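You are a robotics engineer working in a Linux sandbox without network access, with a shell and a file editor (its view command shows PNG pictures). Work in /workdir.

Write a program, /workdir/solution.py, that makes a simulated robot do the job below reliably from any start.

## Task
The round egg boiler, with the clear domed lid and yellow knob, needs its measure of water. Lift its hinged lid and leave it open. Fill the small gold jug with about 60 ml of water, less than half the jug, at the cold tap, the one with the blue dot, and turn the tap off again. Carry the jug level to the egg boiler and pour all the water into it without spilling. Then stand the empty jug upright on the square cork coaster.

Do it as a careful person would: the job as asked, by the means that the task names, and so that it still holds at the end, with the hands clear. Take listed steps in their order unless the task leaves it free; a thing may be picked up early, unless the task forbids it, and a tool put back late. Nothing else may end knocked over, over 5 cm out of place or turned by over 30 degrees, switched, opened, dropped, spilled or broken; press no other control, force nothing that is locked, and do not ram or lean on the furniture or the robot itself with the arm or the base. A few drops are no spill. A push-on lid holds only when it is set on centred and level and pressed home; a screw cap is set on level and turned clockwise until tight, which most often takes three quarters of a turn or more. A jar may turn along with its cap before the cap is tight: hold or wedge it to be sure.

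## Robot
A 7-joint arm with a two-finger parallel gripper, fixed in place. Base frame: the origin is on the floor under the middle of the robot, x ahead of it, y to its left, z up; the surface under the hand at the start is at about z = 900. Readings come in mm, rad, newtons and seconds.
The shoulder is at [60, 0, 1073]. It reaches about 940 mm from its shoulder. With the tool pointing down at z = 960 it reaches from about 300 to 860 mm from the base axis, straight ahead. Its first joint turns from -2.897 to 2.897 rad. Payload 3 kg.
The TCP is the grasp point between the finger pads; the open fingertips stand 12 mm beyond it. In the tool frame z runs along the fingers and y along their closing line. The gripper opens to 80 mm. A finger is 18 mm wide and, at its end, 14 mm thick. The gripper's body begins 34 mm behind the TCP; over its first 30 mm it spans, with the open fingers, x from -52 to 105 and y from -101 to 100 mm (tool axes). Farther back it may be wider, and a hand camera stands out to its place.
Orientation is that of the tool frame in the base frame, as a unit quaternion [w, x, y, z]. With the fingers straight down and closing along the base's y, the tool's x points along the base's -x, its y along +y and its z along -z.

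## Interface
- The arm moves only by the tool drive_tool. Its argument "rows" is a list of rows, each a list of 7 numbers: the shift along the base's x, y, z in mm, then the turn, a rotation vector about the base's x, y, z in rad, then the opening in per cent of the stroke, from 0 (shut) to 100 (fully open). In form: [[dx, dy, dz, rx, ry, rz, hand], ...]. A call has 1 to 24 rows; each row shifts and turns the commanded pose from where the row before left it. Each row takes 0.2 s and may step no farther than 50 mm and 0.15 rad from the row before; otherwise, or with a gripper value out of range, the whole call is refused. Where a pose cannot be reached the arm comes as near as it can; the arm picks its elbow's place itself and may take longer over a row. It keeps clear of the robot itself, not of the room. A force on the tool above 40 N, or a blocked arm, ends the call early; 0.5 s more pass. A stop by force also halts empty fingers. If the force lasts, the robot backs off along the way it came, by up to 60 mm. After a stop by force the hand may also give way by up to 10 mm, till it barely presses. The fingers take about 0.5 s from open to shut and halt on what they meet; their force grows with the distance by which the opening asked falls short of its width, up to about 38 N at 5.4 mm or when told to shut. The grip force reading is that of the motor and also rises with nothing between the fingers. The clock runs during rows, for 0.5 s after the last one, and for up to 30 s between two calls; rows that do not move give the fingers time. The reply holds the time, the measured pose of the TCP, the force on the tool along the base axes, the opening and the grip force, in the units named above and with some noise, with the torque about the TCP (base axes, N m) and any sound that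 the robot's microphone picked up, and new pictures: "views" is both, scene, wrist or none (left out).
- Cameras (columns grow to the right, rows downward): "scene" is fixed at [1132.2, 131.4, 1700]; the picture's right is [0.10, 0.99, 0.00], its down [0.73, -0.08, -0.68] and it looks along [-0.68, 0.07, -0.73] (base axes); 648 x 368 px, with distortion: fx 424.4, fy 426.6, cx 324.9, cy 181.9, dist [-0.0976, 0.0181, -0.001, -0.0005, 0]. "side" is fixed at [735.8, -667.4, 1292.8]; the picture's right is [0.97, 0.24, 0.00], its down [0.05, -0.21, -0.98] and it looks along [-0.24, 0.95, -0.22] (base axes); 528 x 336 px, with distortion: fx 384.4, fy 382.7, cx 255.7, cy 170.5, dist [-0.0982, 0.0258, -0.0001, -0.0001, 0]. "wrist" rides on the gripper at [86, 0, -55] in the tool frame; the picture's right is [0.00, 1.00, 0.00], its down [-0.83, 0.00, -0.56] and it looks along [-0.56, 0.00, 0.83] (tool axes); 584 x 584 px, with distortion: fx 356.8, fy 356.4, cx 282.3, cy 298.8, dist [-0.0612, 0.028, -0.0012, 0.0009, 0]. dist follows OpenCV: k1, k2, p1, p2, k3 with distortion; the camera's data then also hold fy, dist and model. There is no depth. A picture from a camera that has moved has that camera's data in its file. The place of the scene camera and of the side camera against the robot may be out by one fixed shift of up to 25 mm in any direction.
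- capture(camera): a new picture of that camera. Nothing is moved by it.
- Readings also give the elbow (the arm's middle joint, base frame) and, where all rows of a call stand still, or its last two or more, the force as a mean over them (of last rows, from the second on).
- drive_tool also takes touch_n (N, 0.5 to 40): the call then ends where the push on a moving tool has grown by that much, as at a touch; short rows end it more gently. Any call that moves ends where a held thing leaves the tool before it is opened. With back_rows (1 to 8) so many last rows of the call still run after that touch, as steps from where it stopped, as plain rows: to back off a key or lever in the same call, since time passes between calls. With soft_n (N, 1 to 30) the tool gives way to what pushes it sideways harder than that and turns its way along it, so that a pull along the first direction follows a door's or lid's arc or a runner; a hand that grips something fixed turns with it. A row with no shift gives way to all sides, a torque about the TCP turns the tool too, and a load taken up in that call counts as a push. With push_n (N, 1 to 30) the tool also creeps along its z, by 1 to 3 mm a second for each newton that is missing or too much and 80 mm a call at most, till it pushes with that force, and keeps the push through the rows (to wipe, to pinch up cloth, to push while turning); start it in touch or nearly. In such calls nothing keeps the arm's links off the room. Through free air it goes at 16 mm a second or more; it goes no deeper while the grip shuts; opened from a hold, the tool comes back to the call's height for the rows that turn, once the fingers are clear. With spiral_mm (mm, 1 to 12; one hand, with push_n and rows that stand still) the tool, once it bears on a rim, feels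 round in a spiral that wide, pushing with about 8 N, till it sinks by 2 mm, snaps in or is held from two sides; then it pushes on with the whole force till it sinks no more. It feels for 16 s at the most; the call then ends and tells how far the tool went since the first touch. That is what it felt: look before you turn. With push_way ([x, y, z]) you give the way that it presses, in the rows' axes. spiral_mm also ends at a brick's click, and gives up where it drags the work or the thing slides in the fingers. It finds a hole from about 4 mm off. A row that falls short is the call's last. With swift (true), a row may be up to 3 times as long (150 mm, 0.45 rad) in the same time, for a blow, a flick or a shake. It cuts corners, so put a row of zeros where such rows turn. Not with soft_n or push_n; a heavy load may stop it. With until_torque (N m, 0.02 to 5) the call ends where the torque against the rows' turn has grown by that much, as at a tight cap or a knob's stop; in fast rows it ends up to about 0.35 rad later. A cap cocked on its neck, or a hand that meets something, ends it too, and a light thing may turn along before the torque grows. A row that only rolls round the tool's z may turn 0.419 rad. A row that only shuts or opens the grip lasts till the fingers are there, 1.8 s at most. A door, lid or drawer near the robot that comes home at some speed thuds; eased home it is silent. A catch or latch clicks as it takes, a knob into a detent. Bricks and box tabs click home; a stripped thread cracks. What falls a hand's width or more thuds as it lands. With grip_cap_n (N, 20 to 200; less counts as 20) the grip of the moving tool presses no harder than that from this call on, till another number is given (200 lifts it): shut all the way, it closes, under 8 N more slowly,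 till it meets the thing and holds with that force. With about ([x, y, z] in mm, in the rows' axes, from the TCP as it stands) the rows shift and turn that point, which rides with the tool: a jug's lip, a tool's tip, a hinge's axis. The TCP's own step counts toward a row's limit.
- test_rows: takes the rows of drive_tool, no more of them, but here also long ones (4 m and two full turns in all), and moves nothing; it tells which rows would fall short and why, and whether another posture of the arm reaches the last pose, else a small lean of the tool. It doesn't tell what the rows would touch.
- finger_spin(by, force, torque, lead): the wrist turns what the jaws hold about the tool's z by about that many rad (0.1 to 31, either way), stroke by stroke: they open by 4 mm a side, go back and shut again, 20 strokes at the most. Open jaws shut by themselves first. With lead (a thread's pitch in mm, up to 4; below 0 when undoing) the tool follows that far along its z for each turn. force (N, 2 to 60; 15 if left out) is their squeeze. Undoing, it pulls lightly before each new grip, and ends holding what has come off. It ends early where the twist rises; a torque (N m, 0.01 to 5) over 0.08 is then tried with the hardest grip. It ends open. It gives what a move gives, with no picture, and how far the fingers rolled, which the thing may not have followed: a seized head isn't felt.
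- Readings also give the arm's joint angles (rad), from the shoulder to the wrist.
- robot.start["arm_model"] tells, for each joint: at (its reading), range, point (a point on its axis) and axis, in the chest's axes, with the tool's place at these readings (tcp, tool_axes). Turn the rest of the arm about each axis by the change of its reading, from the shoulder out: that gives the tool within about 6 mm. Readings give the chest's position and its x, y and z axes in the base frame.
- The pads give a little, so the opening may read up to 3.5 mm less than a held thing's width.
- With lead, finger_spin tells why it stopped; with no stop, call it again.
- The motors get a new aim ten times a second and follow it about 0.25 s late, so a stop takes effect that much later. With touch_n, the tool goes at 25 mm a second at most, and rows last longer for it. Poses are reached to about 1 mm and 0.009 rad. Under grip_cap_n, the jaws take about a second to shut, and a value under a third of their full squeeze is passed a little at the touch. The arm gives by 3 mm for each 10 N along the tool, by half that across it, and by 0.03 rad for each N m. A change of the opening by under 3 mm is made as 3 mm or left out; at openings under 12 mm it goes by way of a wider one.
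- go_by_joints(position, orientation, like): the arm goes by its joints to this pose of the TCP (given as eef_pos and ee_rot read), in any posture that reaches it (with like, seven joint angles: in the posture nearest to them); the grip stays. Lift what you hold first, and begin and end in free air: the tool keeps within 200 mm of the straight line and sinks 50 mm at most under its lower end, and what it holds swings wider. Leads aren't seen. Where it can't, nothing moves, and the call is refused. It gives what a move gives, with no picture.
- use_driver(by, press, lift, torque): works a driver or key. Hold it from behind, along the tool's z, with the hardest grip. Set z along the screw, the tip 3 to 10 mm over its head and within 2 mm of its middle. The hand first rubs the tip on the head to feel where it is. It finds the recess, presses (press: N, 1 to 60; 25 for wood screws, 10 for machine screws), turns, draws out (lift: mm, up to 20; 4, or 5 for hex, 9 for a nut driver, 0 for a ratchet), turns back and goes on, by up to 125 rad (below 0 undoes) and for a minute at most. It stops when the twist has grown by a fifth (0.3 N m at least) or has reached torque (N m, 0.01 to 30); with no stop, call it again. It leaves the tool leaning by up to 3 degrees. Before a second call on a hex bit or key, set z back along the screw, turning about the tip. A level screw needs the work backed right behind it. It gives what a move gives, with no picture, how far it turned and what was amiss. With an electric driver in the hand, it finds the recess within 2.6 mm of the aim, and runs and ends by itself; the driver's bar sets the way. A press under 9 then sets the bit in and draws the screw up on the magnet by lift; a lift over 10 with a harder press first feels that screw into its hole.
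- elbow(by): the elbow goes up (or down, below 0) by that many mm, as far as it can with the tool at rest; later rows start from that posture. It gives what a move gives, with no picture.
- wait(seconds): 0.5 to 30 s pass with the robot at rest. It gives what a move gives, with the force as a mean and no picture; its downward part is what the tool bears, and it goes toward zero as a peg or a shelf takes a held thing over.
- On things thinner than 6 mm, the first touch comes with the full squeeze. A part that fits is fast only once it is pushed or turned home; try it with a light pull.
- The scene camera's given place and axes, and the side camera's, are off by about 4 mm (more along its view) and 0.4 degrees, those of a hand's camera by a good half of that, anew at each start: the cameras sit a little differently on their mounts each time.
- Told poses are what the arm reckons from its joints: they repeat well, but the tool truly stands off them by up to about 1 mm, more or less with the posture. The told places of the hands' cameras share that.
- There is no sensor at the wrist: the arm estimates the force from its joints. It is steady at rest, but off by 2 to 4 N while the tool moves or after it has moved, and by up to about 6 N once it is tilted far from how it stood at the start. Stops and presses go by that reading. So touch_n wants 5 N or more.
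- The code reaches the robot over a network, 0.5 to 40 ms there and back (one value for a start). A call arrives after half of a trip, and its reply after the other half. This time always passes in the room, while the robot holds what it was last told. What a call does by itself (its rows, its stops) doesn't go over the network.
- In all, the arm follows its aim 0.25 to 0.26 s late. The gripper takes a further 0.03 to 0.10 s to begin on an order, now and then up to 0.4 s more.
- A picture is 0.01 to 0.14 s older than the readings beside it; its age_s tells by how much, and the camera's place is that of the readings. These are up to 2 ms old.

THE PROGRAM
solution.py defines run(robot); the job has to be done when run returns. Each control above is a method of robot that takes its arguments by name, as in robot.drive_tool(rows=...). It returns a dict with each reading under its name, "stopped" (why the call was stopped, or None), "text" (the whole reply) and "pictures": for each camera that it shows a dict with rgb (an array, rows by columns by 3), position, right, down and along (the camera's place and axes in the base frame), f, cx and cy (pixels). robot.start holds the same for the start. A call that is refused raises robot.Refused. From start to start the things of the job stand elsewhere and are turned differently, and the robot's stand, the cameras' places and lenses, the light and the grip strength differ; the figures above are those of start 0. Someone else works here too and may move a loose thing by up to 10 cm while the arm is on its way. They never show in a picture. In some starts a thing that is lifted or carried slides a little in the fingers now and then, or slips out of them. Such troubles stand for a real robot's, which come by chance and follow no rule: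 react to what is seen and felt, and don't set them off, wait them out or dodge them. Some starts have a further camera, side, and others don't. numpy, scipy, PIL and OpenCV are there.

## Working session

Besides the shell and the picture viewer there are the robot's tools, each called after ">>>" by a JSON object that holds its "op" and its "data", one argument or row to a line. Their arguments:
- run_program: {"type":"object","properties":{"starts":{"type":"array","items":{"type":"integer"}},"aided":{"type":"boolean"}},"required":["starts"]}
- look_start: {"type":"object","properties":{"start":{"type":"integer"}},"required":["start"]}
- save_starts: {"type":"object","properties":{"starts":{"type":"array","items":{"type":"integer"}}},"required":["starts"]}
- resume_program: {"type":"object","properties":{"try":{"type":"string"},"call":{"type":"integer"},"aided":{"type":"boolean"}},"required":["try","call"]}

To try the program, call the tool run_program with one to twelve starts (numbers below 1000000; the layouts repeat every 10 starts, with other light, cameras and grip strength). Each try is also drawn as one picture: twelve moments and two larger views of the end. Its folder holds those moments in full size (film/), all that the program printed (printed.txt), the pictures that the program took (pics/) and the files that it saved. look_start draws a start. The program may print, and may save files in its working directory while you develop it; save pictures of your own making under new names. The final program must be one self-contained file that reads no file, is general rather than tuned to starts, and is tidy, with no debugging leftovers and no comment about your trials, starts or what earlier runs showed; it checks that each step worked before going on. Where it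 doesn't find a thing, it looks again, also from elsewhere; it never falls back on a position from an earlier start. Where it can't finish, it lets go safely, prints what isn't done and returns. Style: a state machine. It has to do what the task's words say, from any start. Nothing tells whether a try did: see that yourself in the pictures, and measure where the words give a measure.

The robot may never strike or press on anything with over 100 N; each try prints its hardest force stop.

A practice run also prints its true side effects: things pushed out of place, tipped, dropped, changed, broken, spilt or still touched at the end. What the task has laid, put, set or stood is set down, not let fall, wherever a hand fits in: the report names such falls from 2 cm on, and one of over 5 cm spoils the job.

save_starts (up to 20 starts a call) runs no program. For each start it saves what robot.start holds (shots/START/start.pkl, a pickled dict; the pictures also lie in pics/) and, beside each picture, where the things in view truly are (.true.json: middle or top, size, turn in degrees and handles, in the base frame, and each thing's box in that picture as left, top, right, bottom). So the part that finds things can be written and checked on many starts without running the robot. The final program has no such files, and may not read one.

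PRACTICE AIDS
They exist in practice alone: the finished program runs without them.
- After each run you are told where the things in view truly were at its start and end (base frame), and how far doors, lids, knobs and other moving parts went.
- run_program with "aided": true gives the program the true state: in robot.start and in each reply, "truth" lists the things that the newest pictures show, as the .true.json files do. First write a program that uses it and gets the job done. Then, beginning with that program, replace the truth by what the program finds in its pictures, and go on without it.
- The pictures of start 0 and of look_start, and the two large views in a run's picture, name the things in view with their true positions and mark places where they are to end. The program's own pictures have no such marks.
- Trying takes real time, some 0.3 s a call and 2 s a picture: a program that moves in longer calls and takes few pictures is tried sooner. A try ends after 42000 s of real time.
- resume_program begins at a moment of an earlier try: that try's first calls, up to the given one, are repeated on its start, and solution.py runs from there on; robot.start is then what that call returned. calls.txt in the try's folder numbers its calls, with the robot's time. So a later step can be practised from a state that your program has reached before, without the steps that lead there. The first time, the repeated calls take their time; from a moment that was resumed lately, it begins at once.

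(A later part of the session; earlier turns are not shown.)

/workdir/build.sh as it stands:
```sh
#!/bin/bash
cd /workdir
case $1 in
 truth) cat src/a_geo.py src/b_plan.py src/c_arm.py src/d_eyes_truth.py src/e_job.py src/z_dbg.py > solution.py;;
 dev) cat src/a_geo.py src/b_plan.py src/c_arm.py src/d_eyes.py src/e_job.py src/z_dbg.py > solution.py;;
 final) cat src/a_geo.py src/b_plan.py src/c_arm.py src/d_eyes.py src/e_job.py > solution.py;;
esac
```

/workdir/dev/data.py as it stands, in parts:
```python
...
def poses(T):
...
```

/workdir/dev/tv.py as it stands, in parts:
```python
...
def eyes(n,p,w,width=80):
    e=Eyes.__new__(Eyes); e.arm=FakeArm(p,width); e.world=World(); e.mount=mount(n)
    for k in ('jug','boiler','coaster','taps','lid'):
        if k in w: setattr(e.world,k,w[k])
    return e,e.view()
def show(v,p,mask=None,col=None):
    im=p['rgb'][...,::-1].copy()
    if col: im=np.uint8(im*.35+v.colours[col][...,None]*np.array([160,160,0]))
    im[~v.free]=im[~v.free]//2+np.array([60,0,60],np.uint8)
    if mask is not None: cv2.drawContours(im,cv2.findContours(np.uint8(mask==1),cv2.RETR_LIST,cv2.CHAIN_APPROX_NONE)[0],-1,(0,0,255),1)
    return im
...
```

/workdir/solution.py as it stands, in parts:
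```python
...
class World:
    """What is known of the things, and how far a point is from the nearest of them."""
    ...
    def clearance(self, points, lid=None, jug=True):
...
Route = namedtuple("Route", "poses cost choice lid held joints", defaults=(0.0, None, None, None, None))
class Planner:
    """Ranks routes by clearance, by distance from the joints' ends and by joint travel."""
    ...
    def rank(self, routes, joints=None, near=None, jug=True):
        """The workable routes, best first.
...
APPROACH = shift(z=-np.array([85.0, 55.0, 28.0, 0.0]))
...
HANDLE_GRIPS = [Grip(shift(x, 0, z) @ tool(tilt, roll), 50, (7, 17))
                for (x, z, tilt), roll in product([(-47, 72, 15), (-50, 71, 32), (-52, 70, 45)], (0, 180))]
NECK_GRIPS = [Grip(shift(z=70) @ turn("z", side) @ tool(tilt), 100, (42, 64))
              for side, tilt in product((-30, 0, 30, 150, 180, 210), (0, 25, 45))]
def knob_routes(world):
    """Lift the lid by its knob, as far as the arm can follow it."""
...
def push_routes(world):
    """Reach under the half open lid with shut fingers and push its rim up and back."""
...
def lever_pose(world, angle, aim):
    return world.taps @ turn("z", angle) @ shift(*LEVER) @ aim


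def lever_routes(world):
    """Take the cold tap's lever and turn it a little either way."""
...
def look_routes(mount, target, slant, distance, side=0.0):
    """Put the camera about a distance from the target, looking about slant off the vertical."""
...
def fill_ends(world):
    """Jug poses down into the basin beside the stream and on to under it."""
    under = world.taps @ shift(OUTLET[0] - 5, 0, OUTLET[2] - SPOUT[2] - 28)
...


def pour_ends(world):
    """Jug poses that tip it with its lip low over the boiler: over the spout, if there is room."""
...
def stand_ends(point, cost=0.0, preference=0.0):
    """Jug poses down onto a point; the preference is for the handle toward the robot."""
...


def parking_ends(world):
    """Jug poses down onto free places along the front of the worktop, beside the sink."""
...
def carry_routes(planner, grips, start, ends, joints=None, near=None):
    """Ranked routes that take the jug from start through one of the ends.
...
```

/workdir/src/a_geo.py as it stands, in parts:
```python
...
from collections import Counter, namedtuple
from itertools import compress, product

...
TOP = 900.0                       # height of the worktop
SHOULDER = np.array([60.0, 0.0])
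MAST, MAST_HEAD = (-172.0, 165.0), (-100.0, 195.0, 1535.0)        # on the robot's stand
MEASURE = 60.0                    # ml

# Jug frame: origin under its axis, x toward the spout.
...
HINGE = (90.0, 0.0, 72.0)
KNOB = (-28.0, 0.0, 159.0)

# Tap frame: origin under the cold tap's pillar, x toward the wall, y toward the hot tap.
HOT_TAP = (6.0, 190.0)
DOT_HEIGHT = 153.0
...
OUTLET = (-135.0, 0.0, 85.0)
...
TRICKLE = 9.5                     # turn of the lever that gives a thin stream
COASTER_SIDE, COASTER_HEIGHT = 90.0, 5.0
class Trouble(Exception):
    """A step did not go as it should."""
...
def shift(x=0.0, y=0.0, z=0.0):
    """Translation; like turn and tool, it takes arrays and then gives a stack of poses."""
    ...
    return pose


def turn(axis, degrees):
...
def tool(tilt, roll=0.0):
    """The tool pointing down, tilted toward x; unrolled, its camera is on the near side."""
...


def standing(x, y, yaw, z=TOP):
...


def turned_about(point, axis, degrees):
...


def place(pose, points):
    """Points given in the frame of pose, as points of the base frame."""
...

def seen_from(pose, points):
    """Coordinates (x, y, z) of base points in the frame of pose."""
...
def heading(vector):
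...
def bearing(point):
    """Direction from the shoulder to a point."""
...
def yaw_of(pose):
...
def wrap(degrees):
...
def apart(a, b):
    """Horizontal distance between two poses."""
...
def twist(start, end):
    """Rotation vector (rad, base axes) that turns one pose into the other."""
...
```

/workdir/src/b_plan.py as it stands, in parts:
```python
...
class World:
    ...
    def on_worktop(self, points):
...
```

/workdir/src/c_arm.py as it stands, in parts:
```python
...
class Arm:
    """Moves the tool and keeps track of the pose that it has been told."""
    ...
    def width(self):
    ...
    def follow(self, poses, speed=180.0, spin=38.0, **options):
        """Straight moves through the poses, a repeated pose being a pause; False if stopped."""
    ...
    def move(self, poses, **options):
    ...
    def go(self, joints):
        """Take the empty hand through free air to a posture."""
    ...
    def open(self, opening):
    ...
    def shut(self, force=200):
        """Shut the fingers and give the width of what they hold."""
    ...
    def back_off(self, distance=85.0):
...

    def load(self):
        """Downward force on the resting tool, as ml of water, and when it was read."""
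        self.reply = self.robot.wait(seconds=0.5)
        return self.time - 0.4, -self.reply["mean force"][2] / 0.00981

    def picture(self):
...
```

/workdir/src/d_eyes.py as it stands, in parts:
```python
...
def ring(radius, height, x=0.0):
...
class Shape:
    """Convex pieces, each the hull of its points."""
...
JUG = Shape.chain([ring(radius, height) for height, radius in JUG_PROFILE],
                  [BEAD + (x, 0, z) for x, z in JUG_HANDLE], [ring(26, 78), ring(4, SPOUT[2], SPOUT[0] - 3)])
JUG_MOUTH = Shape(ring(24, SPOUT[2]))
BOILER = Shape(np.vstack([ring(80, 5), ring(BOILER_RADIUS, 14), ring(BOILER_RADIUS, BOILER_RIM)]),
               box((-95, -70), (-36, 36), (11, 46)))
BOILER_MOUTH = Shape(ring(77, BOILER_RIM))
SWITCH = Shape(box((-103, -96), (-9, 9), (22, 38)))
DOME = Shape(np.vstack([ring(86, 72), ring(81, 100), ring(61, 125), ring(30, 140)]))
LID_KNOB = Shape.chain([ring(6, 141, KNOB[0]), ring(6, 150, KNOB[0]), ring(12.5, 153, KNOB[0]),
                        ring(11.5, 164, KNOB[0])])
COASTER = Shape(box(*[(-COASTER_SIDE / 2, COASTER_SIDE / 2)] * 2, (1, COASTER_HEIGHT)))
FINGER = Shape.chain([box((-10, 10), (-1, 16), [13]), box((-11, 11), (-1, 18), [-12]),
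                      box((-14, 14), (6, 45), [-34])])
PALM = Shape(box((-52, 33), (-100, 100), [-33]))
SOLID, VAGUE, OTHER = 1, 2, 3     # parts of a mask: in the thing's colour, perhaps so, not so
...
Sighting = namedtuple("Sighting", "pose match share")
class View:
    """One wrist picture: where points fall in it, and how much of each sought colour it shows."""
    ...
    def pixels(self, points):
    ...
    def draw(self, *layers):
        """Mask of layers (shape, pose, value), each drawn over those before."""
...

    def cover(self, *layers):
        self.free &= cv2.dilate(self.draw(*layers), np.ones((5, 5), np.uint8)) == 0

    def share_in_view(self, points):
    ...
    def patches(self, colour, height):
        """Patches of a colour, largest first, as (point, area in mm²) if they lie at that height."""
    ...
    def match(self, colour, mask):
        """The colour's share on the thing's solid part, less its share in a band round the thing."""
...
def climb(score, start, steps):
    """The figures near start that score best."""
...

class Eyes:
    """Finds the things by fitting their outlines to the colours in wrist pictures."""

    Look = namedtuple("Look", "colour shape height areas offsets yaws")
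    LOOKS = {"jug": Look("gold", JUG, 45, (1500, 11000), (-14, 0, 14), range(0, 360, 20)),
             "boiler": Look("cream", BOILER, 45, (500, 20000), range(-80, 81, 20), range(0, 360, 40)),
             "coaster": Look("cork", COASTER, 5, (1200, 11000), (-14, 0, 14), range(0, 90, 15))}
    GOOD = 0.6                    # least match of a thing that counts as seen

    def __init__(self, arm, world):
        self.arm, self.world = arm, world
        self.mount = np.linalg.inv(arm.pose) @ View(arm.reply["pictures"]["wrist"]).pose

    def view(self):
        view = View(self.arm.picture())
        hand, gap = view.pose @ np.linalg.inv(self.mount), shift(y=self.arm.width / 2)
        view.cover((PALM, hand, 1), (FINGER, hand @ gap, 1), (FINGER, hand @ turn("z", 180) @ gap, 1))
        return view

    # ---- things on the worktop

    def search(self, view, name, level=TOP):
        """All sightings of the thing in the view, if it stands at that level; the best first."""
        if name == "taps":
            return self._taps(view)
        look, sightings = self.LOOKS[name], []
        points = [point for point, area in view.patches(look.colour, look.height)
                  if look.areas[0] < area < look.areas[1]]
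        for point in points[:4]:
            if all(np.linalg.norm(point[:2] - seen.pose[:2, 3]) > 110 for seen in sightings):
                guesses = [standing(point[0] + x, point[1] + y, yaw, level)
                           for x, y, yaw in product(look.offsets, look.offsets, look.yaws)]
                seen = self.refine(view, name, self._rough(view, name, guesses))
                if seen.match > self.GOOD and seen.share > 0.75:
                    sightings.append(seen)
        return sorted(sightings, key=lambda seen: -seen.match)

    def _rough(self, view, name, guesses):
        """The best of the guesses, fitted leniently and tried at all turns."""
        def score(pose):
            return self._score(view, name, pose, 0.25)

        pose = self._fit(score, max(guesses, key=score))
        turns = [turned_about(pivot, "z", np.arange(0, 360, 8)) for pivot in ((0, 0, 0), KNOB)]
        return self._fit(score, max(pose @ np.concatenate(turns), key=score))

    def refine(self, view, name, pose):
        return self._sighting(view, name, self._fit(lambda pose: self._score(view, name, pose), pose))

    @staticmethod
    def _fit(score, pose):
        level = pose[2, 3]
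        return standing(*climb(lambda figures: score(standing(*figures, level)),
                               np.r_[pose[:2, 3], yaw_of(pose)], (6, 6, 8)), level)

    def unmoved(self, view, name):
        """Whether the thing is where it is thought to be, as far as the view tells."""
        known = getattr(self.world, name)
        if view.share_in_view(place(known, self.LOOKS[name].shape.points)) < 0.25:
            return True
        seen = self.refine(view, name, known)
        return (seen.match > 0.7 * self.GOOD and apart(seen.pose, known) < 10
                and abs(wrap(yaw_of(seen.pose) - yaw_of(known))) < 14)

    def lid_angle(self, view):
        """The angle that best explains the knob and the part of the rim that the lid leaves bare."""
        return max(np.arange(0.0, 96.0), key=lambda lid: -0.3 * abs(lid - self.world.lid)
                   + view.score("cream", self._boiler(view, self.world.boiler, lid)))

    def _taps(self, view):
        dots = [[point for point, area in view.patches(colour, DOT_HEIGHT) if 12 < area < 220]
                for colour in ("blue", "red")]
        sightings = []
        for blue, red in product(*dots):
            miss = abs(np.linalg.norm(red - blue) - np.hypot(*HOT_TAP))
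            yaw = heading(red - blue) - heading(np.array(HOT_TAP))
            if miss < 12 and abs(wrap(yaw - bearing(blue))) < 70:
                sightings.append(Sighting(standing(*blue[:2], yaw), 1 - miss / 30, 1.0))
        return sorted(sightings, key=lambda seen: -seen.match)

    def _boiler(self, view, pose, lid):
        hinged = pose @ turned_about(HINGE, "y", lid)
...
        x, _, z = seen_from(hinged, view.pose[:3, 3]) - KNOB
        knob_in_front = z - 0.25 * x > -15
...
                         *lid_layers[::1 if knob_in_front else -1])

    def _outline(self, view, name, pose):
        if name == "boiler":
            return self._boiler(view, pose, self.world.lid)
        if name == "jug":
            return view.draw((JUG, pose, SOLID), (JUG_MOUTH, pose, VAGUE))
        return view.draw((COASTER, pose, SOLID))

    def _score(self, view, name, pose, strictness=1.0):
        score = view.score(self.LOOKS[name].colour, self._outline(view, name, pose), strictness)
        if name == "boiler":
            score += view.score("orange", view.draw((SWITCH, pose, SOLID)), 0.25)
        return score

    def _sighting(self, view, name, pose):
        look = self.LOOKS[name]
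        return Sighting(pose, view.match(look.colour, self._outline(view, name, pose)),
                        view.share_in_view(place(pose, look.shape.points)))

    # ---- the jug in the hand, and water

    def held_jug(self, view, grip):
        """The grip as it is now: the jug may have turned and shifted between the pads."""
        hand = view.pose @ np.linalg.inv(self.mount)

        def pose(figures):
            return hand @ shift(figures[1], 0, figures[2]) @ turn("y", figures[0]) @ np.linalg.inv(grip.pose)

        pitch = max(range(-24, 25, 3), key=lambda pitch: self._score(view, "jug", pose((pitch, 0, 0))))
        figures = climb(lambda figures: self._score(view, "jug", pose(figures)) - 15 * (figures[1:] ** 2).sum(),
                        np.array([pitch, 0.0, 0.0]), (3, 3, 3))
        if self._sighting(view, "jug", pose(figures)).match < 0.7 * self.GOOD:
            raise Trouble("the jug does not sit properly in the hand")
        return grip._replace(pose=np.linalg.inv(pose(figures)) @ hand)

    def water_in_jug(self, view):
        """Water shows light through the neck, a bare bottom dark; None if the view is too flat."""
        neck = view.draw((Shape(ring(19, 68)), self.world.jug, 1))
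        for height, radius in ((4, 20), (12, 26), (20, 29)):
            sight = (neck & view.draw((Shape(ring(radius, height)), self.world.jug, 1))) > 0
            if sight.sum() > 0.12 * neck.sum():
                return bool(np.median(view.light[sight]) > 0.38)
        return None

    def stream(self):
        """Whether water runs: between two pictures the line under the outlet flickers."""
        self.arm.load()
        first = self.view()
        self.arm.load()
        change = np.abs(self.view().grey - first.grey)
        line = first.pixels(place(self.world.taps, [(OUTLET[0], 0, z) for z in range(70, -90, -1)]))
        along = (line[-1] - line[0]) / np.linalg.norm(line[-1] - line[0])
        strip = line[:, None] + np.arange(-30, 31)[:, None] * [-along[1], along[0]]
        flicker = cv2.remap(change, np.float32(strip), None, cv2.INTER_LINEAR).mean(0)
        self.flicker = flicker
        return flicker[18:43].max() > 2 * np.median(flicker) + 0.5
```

```bash
cd /workdir; python3 - <<'E'
s=open('src/d_eyes.py').read()
a=s.index('class Eyes:')
s=s[:a]+'''class Eyes:
    """Finds the things by fitting their outlines to the colours in wrist pictures."""

    # Its colour and shape, the height and the areas of its patches, and the first guesses at a patch.
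    Look = namedtuple("Look", "colour shape height areas offsets yaws")
    LOOKS = {"jug": Look("gold", JUG, 45, (1500, 11000), (-14, 0, 14), range(0, 360, 20)),
             "boiler": Look("cream", BOILER, 45, (500, 20000), range(-80, 81, 20), range(0, 360, 40)),
             "coaster": Look("cork", COASTER, 5, (1200, 11000), (-14, 0, 14), range(0, 90, 15))}
    SURE, GOOD, POOR = 0.8, 0.6, 0.42                             # grades of a match

    def __init__(self, arm, world):
        self.arm, self.world = arm, world
        self.mount = np.linalg.inv(arm.pose) @ View(arm.reply["pictures"]["wrist"]).pose

    def view(self):
        view = View(self.arm.picture())
        hand, gap = self._hand(view), shift(y=self.arm.width / 2)
        view.cover((PALM, hand), (FINGER, hand @ gap), (FINGER, hand @ turn("z", 180) @ gap))
        return view

    def _hand(self, view):
        return view.pose @ np.linalg.inv(self.mount)

    # ---- things on the worktop

    def search(self, view, name):
        """All sightings of the thing in the view."""
        if name == "taps":
            return self._taps(view)
        look, sightings = self.LOOKS[name], []
        points = [point for point, area in view.patches(look.colour, look.height)
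                  if look.areas[0] < area < look.areas[1]]
        for point in points[:4]:
            if all(np.linalg.norm(point[:2] - seen.pose[:2, 3]) > 110 for seen in sightings):
                guesses = [standing(point[0] + x, point[1] + y, yaw)
                           for x, y, yaw in product(look.offsets, look.offsets, look.yaws)]
                seen = self._refine(view, name, self._rough(view, name, guesses))
                if seen.match > self.GOOD and seen.share > 0.7:
                    sightings.append(seen)
        return sightings

    def note(self, name, sightings):
        """Take the best of the sightings that lie on the worktop as the thing's pose, if any."""
        sightings = [seen for seen in sightings if name == "taps" or self.world.on_worktop(seen.pose[:3, 3])]
        if sightings:
            setattr(self.world, name, max(sightings, key=lambda seen: seen.match).pose)
        return bool(sightings)

    def locate(self, view, name):
        """Measure a thing in a view that is aimed at it; False if it does not show."""
        world = self.world
        if name != "jug" and world.jug is not None:
            view.cover((JUG, world.jug))
        sightings = self.search(view, name)
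        if not sightings and name != "taps":
            seen = self._refine(view, name, getattr(world, name))
            sightings = [seen] if seen.match > self.GOOD and seen.share > 0.35 else []
        if not self.note(name, sightings):
            return False
        if name == "boiler":
            world.lid = self._lid_angle(view)
            world.boiler = self._refine(view, name, world.boiler).pose
        if name == "jug" and world.coaster is not None and apart(world.jug, world.coaster) < 55:
            raised = standing(*world.jug[:2, 3], yaw_of(world.jug), TOP + COASTER_HEIGHT)
            world.jug = self._refine(view, name, raised).pose
        return True

    def unmoved(self, view, name):
        """Whether the thing is where it is thought to be, as far as the view tells."""
        known = getattr(self.world, name)
        if view.share_in_view(place(known, self.LOOKS[name].shape.points)) < 0.25:
            return True
        seen = self._refine(view, name, known)
        return (seen.match > self.POOR and apart(seen.pose, known) < 13
                and abs(wrap(yaw_of(seen.pose) - yaw_of(known))) < 22)

    def _taps(self, view):
        dots = [[point for point, area in view.patches(colour, DOT_HEIGHT) if 12 < area < 220]
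                for colour in ("blue", "red")]
        sightings = []
        for blue, red in product(*dots):
            miss = abs(np.linalg.norm(red - blue) - np.hypot(*HOT_TAP))
            yaw = heading(red - blue) - heading(np.array(HOT_TAP))
            if miss < 12 and abs(wrap(yaw - bearing(blue))) < 70:
                sightings.append(Sighting(standing(*blue[:2], yaw), 1 - miss / 30, 1.0))
        return sightings

    def _lid_angle(self, view):
        """The angle that best explains the knob and the part of the rim that the lid leaves bare."""
        return max(range(96), key=lambda lid: view.score("cream", self._boiler(view, self.world.boiler, lid))
                   - abs(lid - self.world.lid))

    def _rough(self, view, name, guesses):
        """The best of the guesses, fitted leniently and tried at all turns."""
        def score(pose):
            return self._score(view, name, pose, 0.25)

        pose = self._fit(score, max(guesses, key=score))
        turns = [turned_about(pivot, "z", np.arange(0, 360, 8)) for pivot in ((0, 0, 0), KNOB)]
        return self._fit(score, max(pose @ np.concatenate(turns), key=score))

    def _refine(self, view, name, pose):
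        return self._sighting(view, name, self._fit(lambda pose: self._score(view, name, pose), pose))

    @staticmethod
    def _fit(score, pose):
        level = pose[2, 3]
        return standing(*climb(lambda figures: score(standing(*figures, level)),
                               np.r_[pose[:2, 3], yaw_of(pose)], (6, 6, 8)), level)

    def _sighting(self, view, name, pose):
        look = self.LOOKS[name]
        return Sighting(pose, view.match(look.colour, self._outline(view, name, pose)),
                        view.share_in_view(place(pose, look.shape.points)))

    def _score(self, view, name, pose, strictness=1.0):
        score = view.score(self.LOOKS[name].colour, self._outline(view, name, pose), strictness)
        if name == "boiler":
            score += view.score("orange", view.draw((SWITCH, pose, SOLID)), 0.25)
        return score

    def _outline(self, view, name, pose):
        if name == "boiler":
            return self._boiler(view, pose, self.world.lid)
        if name == "jug":
            return view.draw((JUG, pose, SOLID), (JUG_MOUTH, pose, VAGUE))
        return view.draw((COASTER, pose, SOLID))

    @staticmethod
    def _boiler(view, pose, lid):
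        hinged = pose @ turned_about(HINGE, "y", lid)
        lid_layers = [(DOME, hinged, OTHER), (LID_KNOB, hinged, SOLID)]
        x, _, z = seen_from(hinged, view.pose[:3, 3]) - KNOB
        knob_in_front = z - 0.25 * x > -15
        return view.draw((BOILER, pose, SOLID), (BOILER_MOUTH, pose, OTHER), (SWITCH, pose, OTHER),
                         *lid_layers[::1 if knob_in_front else -1])

    # ---- the jug in the hand, and water

    def held_jug(self, view, expected):
        """The jug's pose in the tool's frame; it may have turned and shifted between the pads."""
        hand = self._hand(view)

        def held(figures):
            return shift(*figures[1:]) @ turn("y", figures[0]) @ expected

        def score(figures):
            return self._score(view, "jug", hand @ held(figures)) - 40 * (figures[1:] ** 2).sum()

        start = max((np.array([pitch, 0.0, 0.0, 0.0]) for pitch in range(-24, 25, 3)), key=score)
        found = held(climb(score, start, (3, 3, 3, 3)))
        if self._sighting(view, "jug", hand @ found).match < self.POOR:
            raise Trouble("the jug does not sit properly in the hand")
        return found

    def water_in_jug(self, view):
        """Seen from above, water shows light through the neck and a bare bottom dark."""
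        neck = view.draw((Shape(ring(19, 68)), self.world.jug, SOLID))
        depths = [neck & view.draw((Shape(ring(radius, height)), self.world.jug, SOLID))
                  for height, radius in ((4, 20), (12, 26), (20, 29))]
        sight = next((depth for depth in depths if depth.sum() > 0.12 * neck.sum()), neck)
        return np.median(view.light[sight > 0]) > 0.38

    def stream(self):
        """Whether water runs: from picture to picture the line under the outlet flickers."""
        views = []
        for _ in range(3):
            self.arm.rest()
            views.append(self.view())
        change = np.ptp([view.grey for view in views], axis=0)
        line = views[0].pixels(place(self.world.taps, [(OUTLET[0], 0, z) for z in range(70, -90, -1)]))
        along = (line[-1] - line[0]) / np.linalg.norm(line[-1] - line[0])
        strip = line[:, None] + np.arange(-40, 41)[:, None] * [-along[1], along[0]]
        flicker = cv2.remap(change, np.float32(strip), None, cv2.INTER_LINEAR).mean(0)
        return flicker[22:59].max() > 2 * np.median(flicker) + 0.5


'''
s=s.replace('''    def cover(self, *layers):
        self.free &= cv2.dilate(self.draw(*layers), np.ones((5, 5), np.uint8)) == 0
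''','''    def cover(self, *parts):
        """Disregard what lies behind the parts (shape, pose)."""
        mask = self.draw(*[(shape, pose, OTHER) for shape, pose in parts])
        self.free &= cv2.dilate(mask, np.ones((5, 5), np.uint8)) == 0
''')
open('src/d_eyes.py','w').write(s)
s=open('src/c_arm.py').read()
s=s.replace('''    def load(self):
        """Downward force on the resting tool, as ml of water, and when it was read."""
        self.reply = self.robot.wait(seconds=0.5)
        return self.time - 0.4, -self.reply["mean force"][2] / 0.00981
''','''    def rest(self):
        self.reply = self.robot.wait(seconds=0.5)

    def load(self):
        """Downward force on the resting tool, as ml of water."""
        self.rest()
        return -self.reply["mean force"][2] / 0.00981
''')
open('src/c_arm.py','w').write(s)
s=open('src/a_geo.py').read()
s=s.replace('from itertools import','from contextlib import suppress\nfrom itertools import')
s=s.replace('''MEASURE = 60.0                    # ml
''','''MEASURE, ENOUGH = 60.0, 45.0      # ml wanted, and the least that will do
''').replace('''KNOB = (-28.0, 0.0, 159.0)
''','''KNOB = (-28.0, 0.0, 159.0)
LID_OPEN = 78.0                   # least angle of an open lid
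''')
open('src/a_geo.py','w').write(s)
E
cat > src/e_job.py <<'E'
# ---------------------------------------------------------------------------- the job

class Job:
    """The state machine.  Each state does one step, checks it and gives the next state."""

    THINGS = ("taps", "boiler", "jug", "coaster")
    VISITS = 9                    # how often a state may be entered before the job is given up
    VANTAGES = ((430, 420, 8), (350, 470, 20), (470, 370, 0))     # radius, height and tilt of the hand

    def __init__(self, robot):
        self.world = World()
        self.planner = Planner(robot.start, self.world)
        self.arm = Arm(robot, self.planner)
        self.eyes = Eyes(self.arm, self.world)
        self.troubles = (Trouble, robot.Refused)
        self.visits = Counter()
        self.ahead = bearing(self.arm.pose[:3, 3])
        self.grip = None          # how the jug is held, while it is
        self.sits = None          # how it shows to the camera in that grip
        self.running = False      # whether water is seen to run
        self.water = 0.0          # ml in the jug
        self.poured = 0.0         # ml in the boiler

    def run(self):
        state = self.survey
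        while state is not None:
            self.visits[state] += 1
            if self.visits[state] > self.VISITS:
                state = self.give_up
            try:
                state = state()
            except self.troubles as trouble:
                print(f"{state.__name__}: {trouble}")
                state = self.recover

    def next_step(self):
        """The state that takes the job on from where it stands, with the hand empty."""
        if any(getattr(self.world, name) is None for name in self.THINGS):
            return self.survey
        if self.world.lid < LID_OPEN:
            return self.open_lid
        if self.water + self.poured < ENOUGH:
            return self.fill_jug if self.running else self.open_tap
        if self.world.lever:
            return self.shut_tap
        return self.pour if self.water else self.check

    # ---- states

    def survey(self):
        """Look over the worktop for what is missing, each time from other places."""
        sweep = self.visits[self.survey] - 1
        radius, height, tilt = self.VANTAGES[sweep % len(self.VANTAGES)]
        directions = self.ahead + 17 * (sweep % 2) + np.array([0, 35, -35, 70, -70, 105, -105])
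        missing = {name: [] for name in self.THINGS if getattr(self.world, name) is None}
        self.arm.open(100)
        for direction in dict.fromkeys(np.clip(directions, -110, 95)):
            pose = standing(*SHOULDER, direction) @ shift(radius, 0, height) @ tool(tilt)
            for route in self.planner.rank([Route([pose])], near=self.arm.joints):
                self.arm.go(route.joints)
                view = self.eyes.view()
                for name, sightings in missing.items():
                    sightings += self.eyes.search(view, name)
            if all(any(seen.match > Eyes.SURE for seen in sightings) for sightings in missing.values()):
                break
        for name, sightings in missing.items():
            if not self.eyes.note(name, sightings):
                raise Trouble(f"cannot find the {name}")
        if "taps" in missing:
            self.find("taps")
        return self.next_step()

    def open_lid(self):
        """Lift the lid by its knob; where the arm cannot follow it all the way, push it on."""
        world, arm = self.world, self.arm
        self.find("boiler")
        if world.lid < 32:
            route = self.best(knob_routes(world), "lift the lid")
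            self.approach(route, 60, "boiler")
            if not 18 < arm.shut(force=20) < 33:
                raise Trouble("missed the knob")
            arm.move(route.poses[len(APPROACH):-1], speed=60, spin=25)
            world.lid = route.choice
            arm.open(60)
            arm.move(route.poses[-1:], speed=120)
            return self.open_lid
        if world.lid < LID_OPEN:
            route = self.best(push_routes(world), "push the lid up")
            arm.open(0)
            arm.go(route.joints)
            arm.move(route.poses[:-1], speed=50, spin=20)
            world.lid = 90
            arm.move(route.poses[-1:], speed=120)
            return self.open_lid
        return self.next_step()

    def open_tap(self):
        """With the jug ready to hand, open the cold tap to a thin stream."""
        if not self.world.lever and not self.ways_to_take_jug(HANDLE_GRIPS, fill_ends):
            return self.shift_jug
        self.turn_lever(max(TRICKLE, self.world.lever + 2.5))
        self.running = self.stream()
        return self.next_step()

    def shift_jug(self):
        """Take the jug by its neck to a place where its handle can be reached."""
        if not self.take_jug(NECK_GRIPS, parking_ends):
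            raise Trouble("no way to take the jug")
        self.set_jug_down(parking_ends(self.world))
        return self.next_step()

    def fill_jug(self):
        """Hold the jug under the stream for its measure, then stand it beside the sink."""
        if not self.take_jug(HANDLE_GRIPS, fill_ends):
            return self.shift_jug
        above, beside, under = self.carry(fill_ends(self.world))
        self.move_jug([beside], speed=120)
        try:
            self.catch_water(beside @ self.grip.pose, under @ self.grip.pose)
        finally:
            self.move_jug([beside, above], speed=120)
        self.set_jug_down(parking_ends(self.world))
        return self.next_step()

    def shut_tap(self):
        self.turn_lever(0, push=min(30, 8 * self.visits[self.shut_tap]))
        self.running = self.stream()
        if not self.running and self.world.lever < 5:
            self.world.lever = 0.0
        return self.next_step()

    def pour(self):
        """Empty the jug into the boiler and stand it on the coaster."""
        self.find("boiler")
        if self.world.lid < LID_OPEN:
            return self.open_lid
        self.find("coaster")
        if not self.take_jug(HANDLE_GRIPS, pour_ends):
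            return self.shift_jug
        tipping = self.carry(pour_ends(self.world))
        self.confirm("boiler")
        self.tip_jug(tipping @ self.grip.pose)
        self.set_jug_down(self.coaster_ends(self.world), onto="coaster")
        return self.check

    def stand_jug(self):
        if not (self.take_jug(HANDLE_GRIPS, self.coaster_ends) or self.take_jug(NECK_GRIPS, self.coaster_ends)):
            return self.shift_jug
        self.set_jug_down(self.coaster_ends(self.world), onto="coaster")
        return self.check

    def check(self):
        """See that the jug is empty and on the coaster, and that the lid has stayed open."""
        self.find("jug")
        if self.jug_has_water() and self.visits[self.pour] < 3:
            self.water, self.poured = self.poured, 0.0
            return self.pour
        self.find("coaster")
        if apart(self.world.jug, self.world.coaster) > 20:
            return self.stand_jug
        self.find("boiler")
        if self.world.lid < LID_OPEN:
            return self.open_lid
        print(f"Done: about {self.poured:.0f} ml poured.")
        return None

    def recover(self):
        """Free the hand; if the jug has slipped out of it, see where it is and what is left in it."""
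        if self.grip is not None and self.arm.width > self.grip.width[0]:
            self.put_jug_away()
        elif self.grip is not None:
            lost = self.jug_in_hand()
            self.grip, self.world.jug = None, standing(*lost[:2, 3], yaw_of(lost))
            self.arm.follow([shift(z=70) @ self.arm.pose], speed=80)
            self.find("jug")
            if self.water and not self.jug_has_water():
                print("The water is lost.")
                self.water = 0.0
        else:
            self.withdraw()
        return self.next_step()

    def give_up(self):
        world = self.world
        with suppress(*self.troubles):
            if self.grip is not None:
                self.put_jug_away()
            self.withdraw()
        with suppress(*self.troubles):
            if world.lever and self.grip is None:
                self.shut_tap()
        placed = world.jug is not None and world.coaster is not None and apart(world.jug, world.coaster) < 25
        steps = {"open the lid": world.lid >= LID_OPEN, "fill the jug": self.water + self.poured >= ENOUGH,
                 "turn the tap off": not world.lever, "pour the water": self.poured >= ENOUGH,
                 "stand the empty jug on the coaster": placed and self.poured}
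        print("Not done:", ", ".join(step for step, done in steps.items() if not done) or "the last check")

    # ---- looking

    def best(self, routes, purpose):
        ranked = self.planner.rank(routes, near=self.arm.joints)
        if not ranked:
            raise Trouble(f"no way to {purpose}")
        return ranked[0]

    def look(self, target, slant, distance, side=0.0):
        self.arm.open(100)
        self.arm.go(self.best(look_routes(self.eyes.mount, target, slant, distance, side), "look").joints)

    def find(self, name):
        """Measure a thing anew; where it does not show, look from other sides and farther off."""
        boiler = ((0, 0, 70), 36, 380) if self.world.lid < 15 else ((35, 0, 95), 15, 360)
        point, slant, distance = {"taps": ((0, 60, 150), 20, 300), "boiler": boiler,
                                  "jug": ((0, 0, 40), 20, 300), "coaster": ((0, 0, 0), 12, 330)}[name]
        target = place(getattr(self.world, name), point)
        for side, farther in ((0, 1.0), (70, 1.15), (-70, 1.3)):
            self.look(target, slant, distance * farther, side)
            if self.eyes.locate(self.eyes.view(), name):
                return
        setattr(self.world, name, None)
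        raise Trouble(f"cannot see the {name}")

    def confirm(self, name):
        """Make sure, from where the hand is, that a thing has not been moved."""
        view = self.eyes.view()
        if self.grip is not None:
            view.cover((JUG, self.arm.pose @ self.sits))
        if not self.eyes.unmoved(view, name):
            self.eyes.note(name, self.eyes.search(view, name))
            raise Trouble(f"the {name} has been moved")

    def stream(self):
        self.look(place(self.world.taps, (OUTLET[0], 0, 10)), 50, 260)
        return self.eyes.stream()

    def jug_has_water(self):
        self.look(place(self.world.jug, (0, 0, 60)), 0, 220)
        view = self.eyes.view()
        return self.eyes.locate(view, "jug") and self.eyes.water_in_jug(view)

    # ---- handling

    def approach(self, route, opening, name):
        """Come to a grip in short steps, and look after each whether the thing is still there."""
        self.arm.open(opening)
        self.arm.go(route.joints)
        for pose in route.poses[:len(APPROACH)]:
            self.arm.move([pose], speed=70)
            self.confirm(name)

    def withdraw(self):
        """Let go and draw the empty hand back from whatever it is near."""
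        arm = self.arm
        if self.world.clearance(arm.pose[:3, 3]) < 70:
            arm.open(max(arm.opening, min(100, (arm.width + 25) / 0.8)))
            arm.follow([arm.pose @ shift(z=-60)], speed=100)

    def turn_lever(self, angle, push=None):
        """Turn the cold tap's lever to an angle or, with a push (N), on till it meets its stop."""
        world, arm = self.world, self.arm
        route = self.best(lever_routes(world), "reach the cold tap")
        arm.open(50)
        arm.go(route.joints)
        arm.move(route.poses[:len(APPROACH)], speed=70)
        if not 7 < arm.shut(force=20) < 20:
            raise Trouble("missed the lever")
        if push:
            arm.follow(lever_pose(world, np.linspace(world.lever, -8, 8), route.choice), speed=6, touch_n=push)
            world.lever = heading(-seen_from(world.taps, arm.pose[:3, 3])) or 0.1
        else:
            before, world.lever = world.lever, angle
            arm.move(lever_pose(world, np.linspace(before, angle, 4), route.choice), speed=15)
        arm.open(50)
        arm.back_off()

    def ways_to_take_jug(self, grips, ends):
        self.find("jug")
        return carry_routes(self.planner, grips, self.world.jug, ends(self.world), near=self.arm.joints)

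    def take_jug(self, grips, ends):
        """Grip the jug so that it can be carried through one of the ends; False if there is no way."""
        routes = self.ways_to_take_jug(grips, ends)
        if not routes:
            return False
        grip = routes[0].choice[0]
        self.approach(routes[0], grip.opening, "jug")
        if not grip.width[0] < self.arm.shut() < grip.width[1]:
            raise Trouble("missed the jug")
        self.sits = self.eyes.held_jug(self.eyes.view(), np.linalg.inv(grip.pose))
        self.grip, self.world.jug = grip, None
        return True

    def jug_in_hand(self):
        return self.arm.pose @ np.linalg.inv(self.grip.pose)

    def move_jug(self, poses, **options):
        """Move the held jug through poses; where it has slid in the grip, bring it back to the last."""
        self.arm.move(np.array(poses) @ self.grip.pose, **options)
        if self.arm.width < self.grip.width[0]:
            raise Trouble("the jug has slipped out")
        sits = self.eyes.held_jug(self.eyes.view(), self.sits)
        if np.degrees(np.linalg.norm(twist(self.sits, sits))) > 3:
            self.grip = self.grip._replace(pose=self.grip.pose @ self.sits @ np.linalg.inv(sits))
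            self.sits = sits
            self.arm.move([poses[-1] @ self.grip.pose], speed=50, spin=20)

    def carry(self, ends):
        """Carry the jug level to the beginning of the best of the ends, and give that end's poses."""
        for _ in range(3):
            grip = self.grip
            routes = carry_routes(self.planner, [grip], self.jug_in_hand(), ends, joints=self.arm.joints)
            if not routes:
                break
            _, leg, end = routes[0].choice
            self.move_jug(leg[:1], speed=60)
            self.move_jug([*leg[1:], end[0]], speed=140, spin=35)
            rest = Route(end @ self.grip.pose, held=np.linalg.inv(self.grip.pose))
            if self.grip is grip or self.planner.rank([rest], self.arm.joints, jug=False):
                return end
        raise Trouble("no way to carry the jug")

    def catch_water(self, beside, under):
        """Hold the jug in the stream for as long as the rise of its weight says that it needs."""
        arm, before = self.arm, self.water
        arm.move([under], speed=110)
        began, times, loads = arm.time - 0.45, [], []
        arm.rest()                                                # the force reading settles
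        while True:
            loads.append(arm.load())
            times.append(arm.time)
            if len(loads) >= 3:
                flow = max(theilslopes(loads, times).slope, 0.01)
                self.water = before + flow * (arm.time + 0.45 - began)
                seconds_left = (MEASURE - self.poured - self.water) / flow
                if seconds_left < 1.2:
                    break
                if len(loads) > 7 and flow < 0.7:
                    self.running = False
                    raise Trouble("no water gets into the jug")
        pause = max(0, round(seconds_left / arm.ROW_TIME))
        self.water += flow * pause * arm.ROW_TIME
        arm.move([under] * pause + [beside], speed=110)

    def tip_jug(self, poses):
        """Tip the jug slowly through the tool's poses, let it drain and bring it upright again."""
        arm = self.arm
        arm.move(poses[1:3], speed=80, spin=25)
        reached = 2
        try:
            for pose in poses[3:]:
                arm.move([pose], speed=60, spin=12)
                reached += 1
            arm.move([poses[-1]] * 10)
            self.water, self.poured = 0.0, self.poured + self.water
        finally:
            arm.move(poses[reached::-1], speed=100, spin=30)

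    @staticmethod
    def coaster_ends(world):
        return stand_ends(place(world.coaster, (0, 0, COASTER_HEIGHT)))

    def set_jug_down(self, ends, onto=None):
        _, low, down = self.carry(ends)
        if onto:
            self.confirm(onto)
        self.move_jug([low], speed=60)
        self.lower_jug(down)

    def lower_jug(self, down):
        """Lower the jug till it is felt to stand, at about the pose down, and let go of it."""
        arm = self.arm
        for push in (6, 8, 10):
            if arm.follow([shift(z=-12) @ down @ self.grip.pose], speed=8, touch_n=push):
                raise Trouble("nothing bears the jug")
            if arm.width < self.grip.width[0]:
                raise Trouble("the jug has slipped out")
            if self.jug_in_hand()[2, 3] < down[2, 3] + 4:
                break
        arm.open(self.grip.opening)
        self.grip, self.world.jug = None, down
        arm.back_off()

    def put_jug_away(self):
        """Set the held jug down on a free place, or failing that where it is."""
        try:
            self.set_jug_down(parking_ends(self.world))
        except self.troubles:
            jug = self.jug_in_hand()
            down = standing(*jug[:2, 3], yaw_of(jug))
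            if self.world.clearance(place(down, (0, 0, 45))) < 40 or not self.world.on_worktop(down[:3, 3]):
                raise
            self.arm.move([shift(z=15) @ down @ self.grip.pose], speed=60)
            self.lower_jug(down)


def run(robot):
    Job(robot).run()
E
cat > src/z_dbg.py <<'E'


# ======================= development hooks =======================
import pickle, time, traceback, inspect
np.set_printoptions(precision=1, suppress=True, linewidth=200)
class DBG:
    last = None; n = 0; T = {}; fresh = set(); loads = []
def _truth():
    T, w = DBG.T, {}
    if 'gilt cream jug' in T:
        j = T['gilt cream jug']; w['jug'] = standing(*j['centre'][:2], j['yaw'] + 180, j['foot_top_z'][0]) @ shift(17.5)
    if 'egg boiler lid' in T:
        l = T['egg boiler lid']; w['boiler'] = standing(*l['pivot'][:2], heading(np.array(l['axis'])) - 90) @ shift(-90)
    if 'cork coaster' in T:
        c = T['cork coaster']; w['coaster'] = standing(*c['centre'][:2], c['yaw'])
    if 'cold tap' in T:
        t = T['cold tap']; w['taps'] = standing(*t['pivot'][:2], 45 * round((heading(np.subtract(t['pivot'], t['handles'][0])) - t['now']) / 45))
    return w
class Spy:
    def __init__(s, robot): s._r = robot; s.start = robot.start; s.Refused = robot.Refused
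    def __getattr__(s, name):
        f = getattr(s._r, name)
        def call(**k):
            try: r = f(**k)
            except s.Refused as e: print('  ! refused', name, str(e)[:90]); raise
            if name == 'capture':
                for t in r.get('truth', []): DBG.T[t['name']] = t
                st = [x.function for x in inspect.stack()[3:7]]
                tag = next((x for x in st if x in ('survey', 'find', 'confirm', 'stream', 'jug_has_water', 'take_jug', 'move_jug')), 'x')
                j = DBG.job; d = dict(r, tag=tag, world=dict(vars(j.world)), grip=j.grip and j.grip.pose, sits=j.sits, width=j.arm.width, t=j.arm.time)
                pickle.dump(d, open(f'{DBG.n:03d}_{tag}.pkl', 'wb')); DBG.n += 1
            elif name in ('drive_tool', 'go_by_joints'):
                if (r['stopped'] and 'as much as was asked' not in r['stopped']) or 'out of reach' in r['text']: print('  !', r['t'], name, (r['stopped'] or '')[:90], [l[:80] for l in r['text'].split('\n') if 'reach' in l], r['force'])
            return r
        return call
def _wrap(cls, name, before=None, after=None):
    f = getattr(cls, name)
    def g(self, *a, **k):
        if before: before(self, *a, **k)
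        r = f(self, *a, **k)
        if after: after(self, r, *a, **k)
        return r
    g.__name__ = name; setattr(cls, name, g)
for _n in ('survey', 'open_lid', 'open_tap', 'shift_jug', 'fill_jug', 'shut_tap', 'pour', 'stand_jug', 'check', 'recover', 'give_up'):
    _wrap(Job, _n, lambda s, n=_n: print(f'[{s.arm.time:.0f} {n}]', end=' '))
def _found(s, r, view, name):
    tr = _truth().get(name)
    if not r: print(f'(no {name})', end=' ')
    elif tr is not None:
        p = getattr(s.world, name); sym = 90 if name == 'coaster' else 360; d = apart(p, tr); a = (yaw_of(p) - yaw_of(tr) + sym / 2) % sym - sym / 2
        if d > 6 or abs(a) > 4: print(f'({name} off {d:.0f}mm {a:.0f}deg)', end=' ')
    if r and name == 'boiler': print(f"lid {s.world.lid}/{DBG.T.get('egg boiler lid', {}).get('now', '')}", end=' ')
_wrap(Eyes, 'locate', None, _found)
_wrap(Arm, 'load', None, lambda s, r: DBG.loads.append(r))
_wrap(Job, 'catch_water', lambda s, *a: DBG.loads.clear(), lambda s, r, *a: print('water %.0f' % s.water, np.diff(DBG.loads), end=' '))
_wrap(Job, 'stream', None, lambda s, r: print('stream', bool(r), 'lever %.1f/%s' % (s.world.lever, DBG.T.get('cold tap', {}).get('now', '')), end=' '))
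_wrap(Job, 'jug_has_water', None, lambda s, r: print('wet', bool(r), end=' '))
def _g0(s, *a, **k): DBG.g = s.grip
def _g1(s, r, *a, **k):
    if s.grip is not DBG.g: print('slid %.0f/%s' % (np.degrees(np.linalg.norm(twist(DBG.g.pose, s.grip.pose))), DBG.T.get('gilt cream jug', {}).get('tilt', '')), end=' ')
_wrap(Job, 'move_jug', _g0, _g1)
def _pre(s, poses):
    s.arm.move([poses[1], poses[0]], speed=100, spin=30); s.arm.rest(); DBG.w = [s.arm.load(), s.arm.load()]
def _post(s, r, poses):
    s.arm.rest(); print('weighed', np.subtract(DBG.w, [s.arm.load(), s.arm.load()]), end=' ')
_wrap(Job, 'tip_jug', _pre, _post)
def run(robot):
    DBG.job = Job(Spy(robot)); DBG.job.run()
E
./build.sh dev; python3 -c "exec(open('solution.py').read())"
```

```text
(no output)
```

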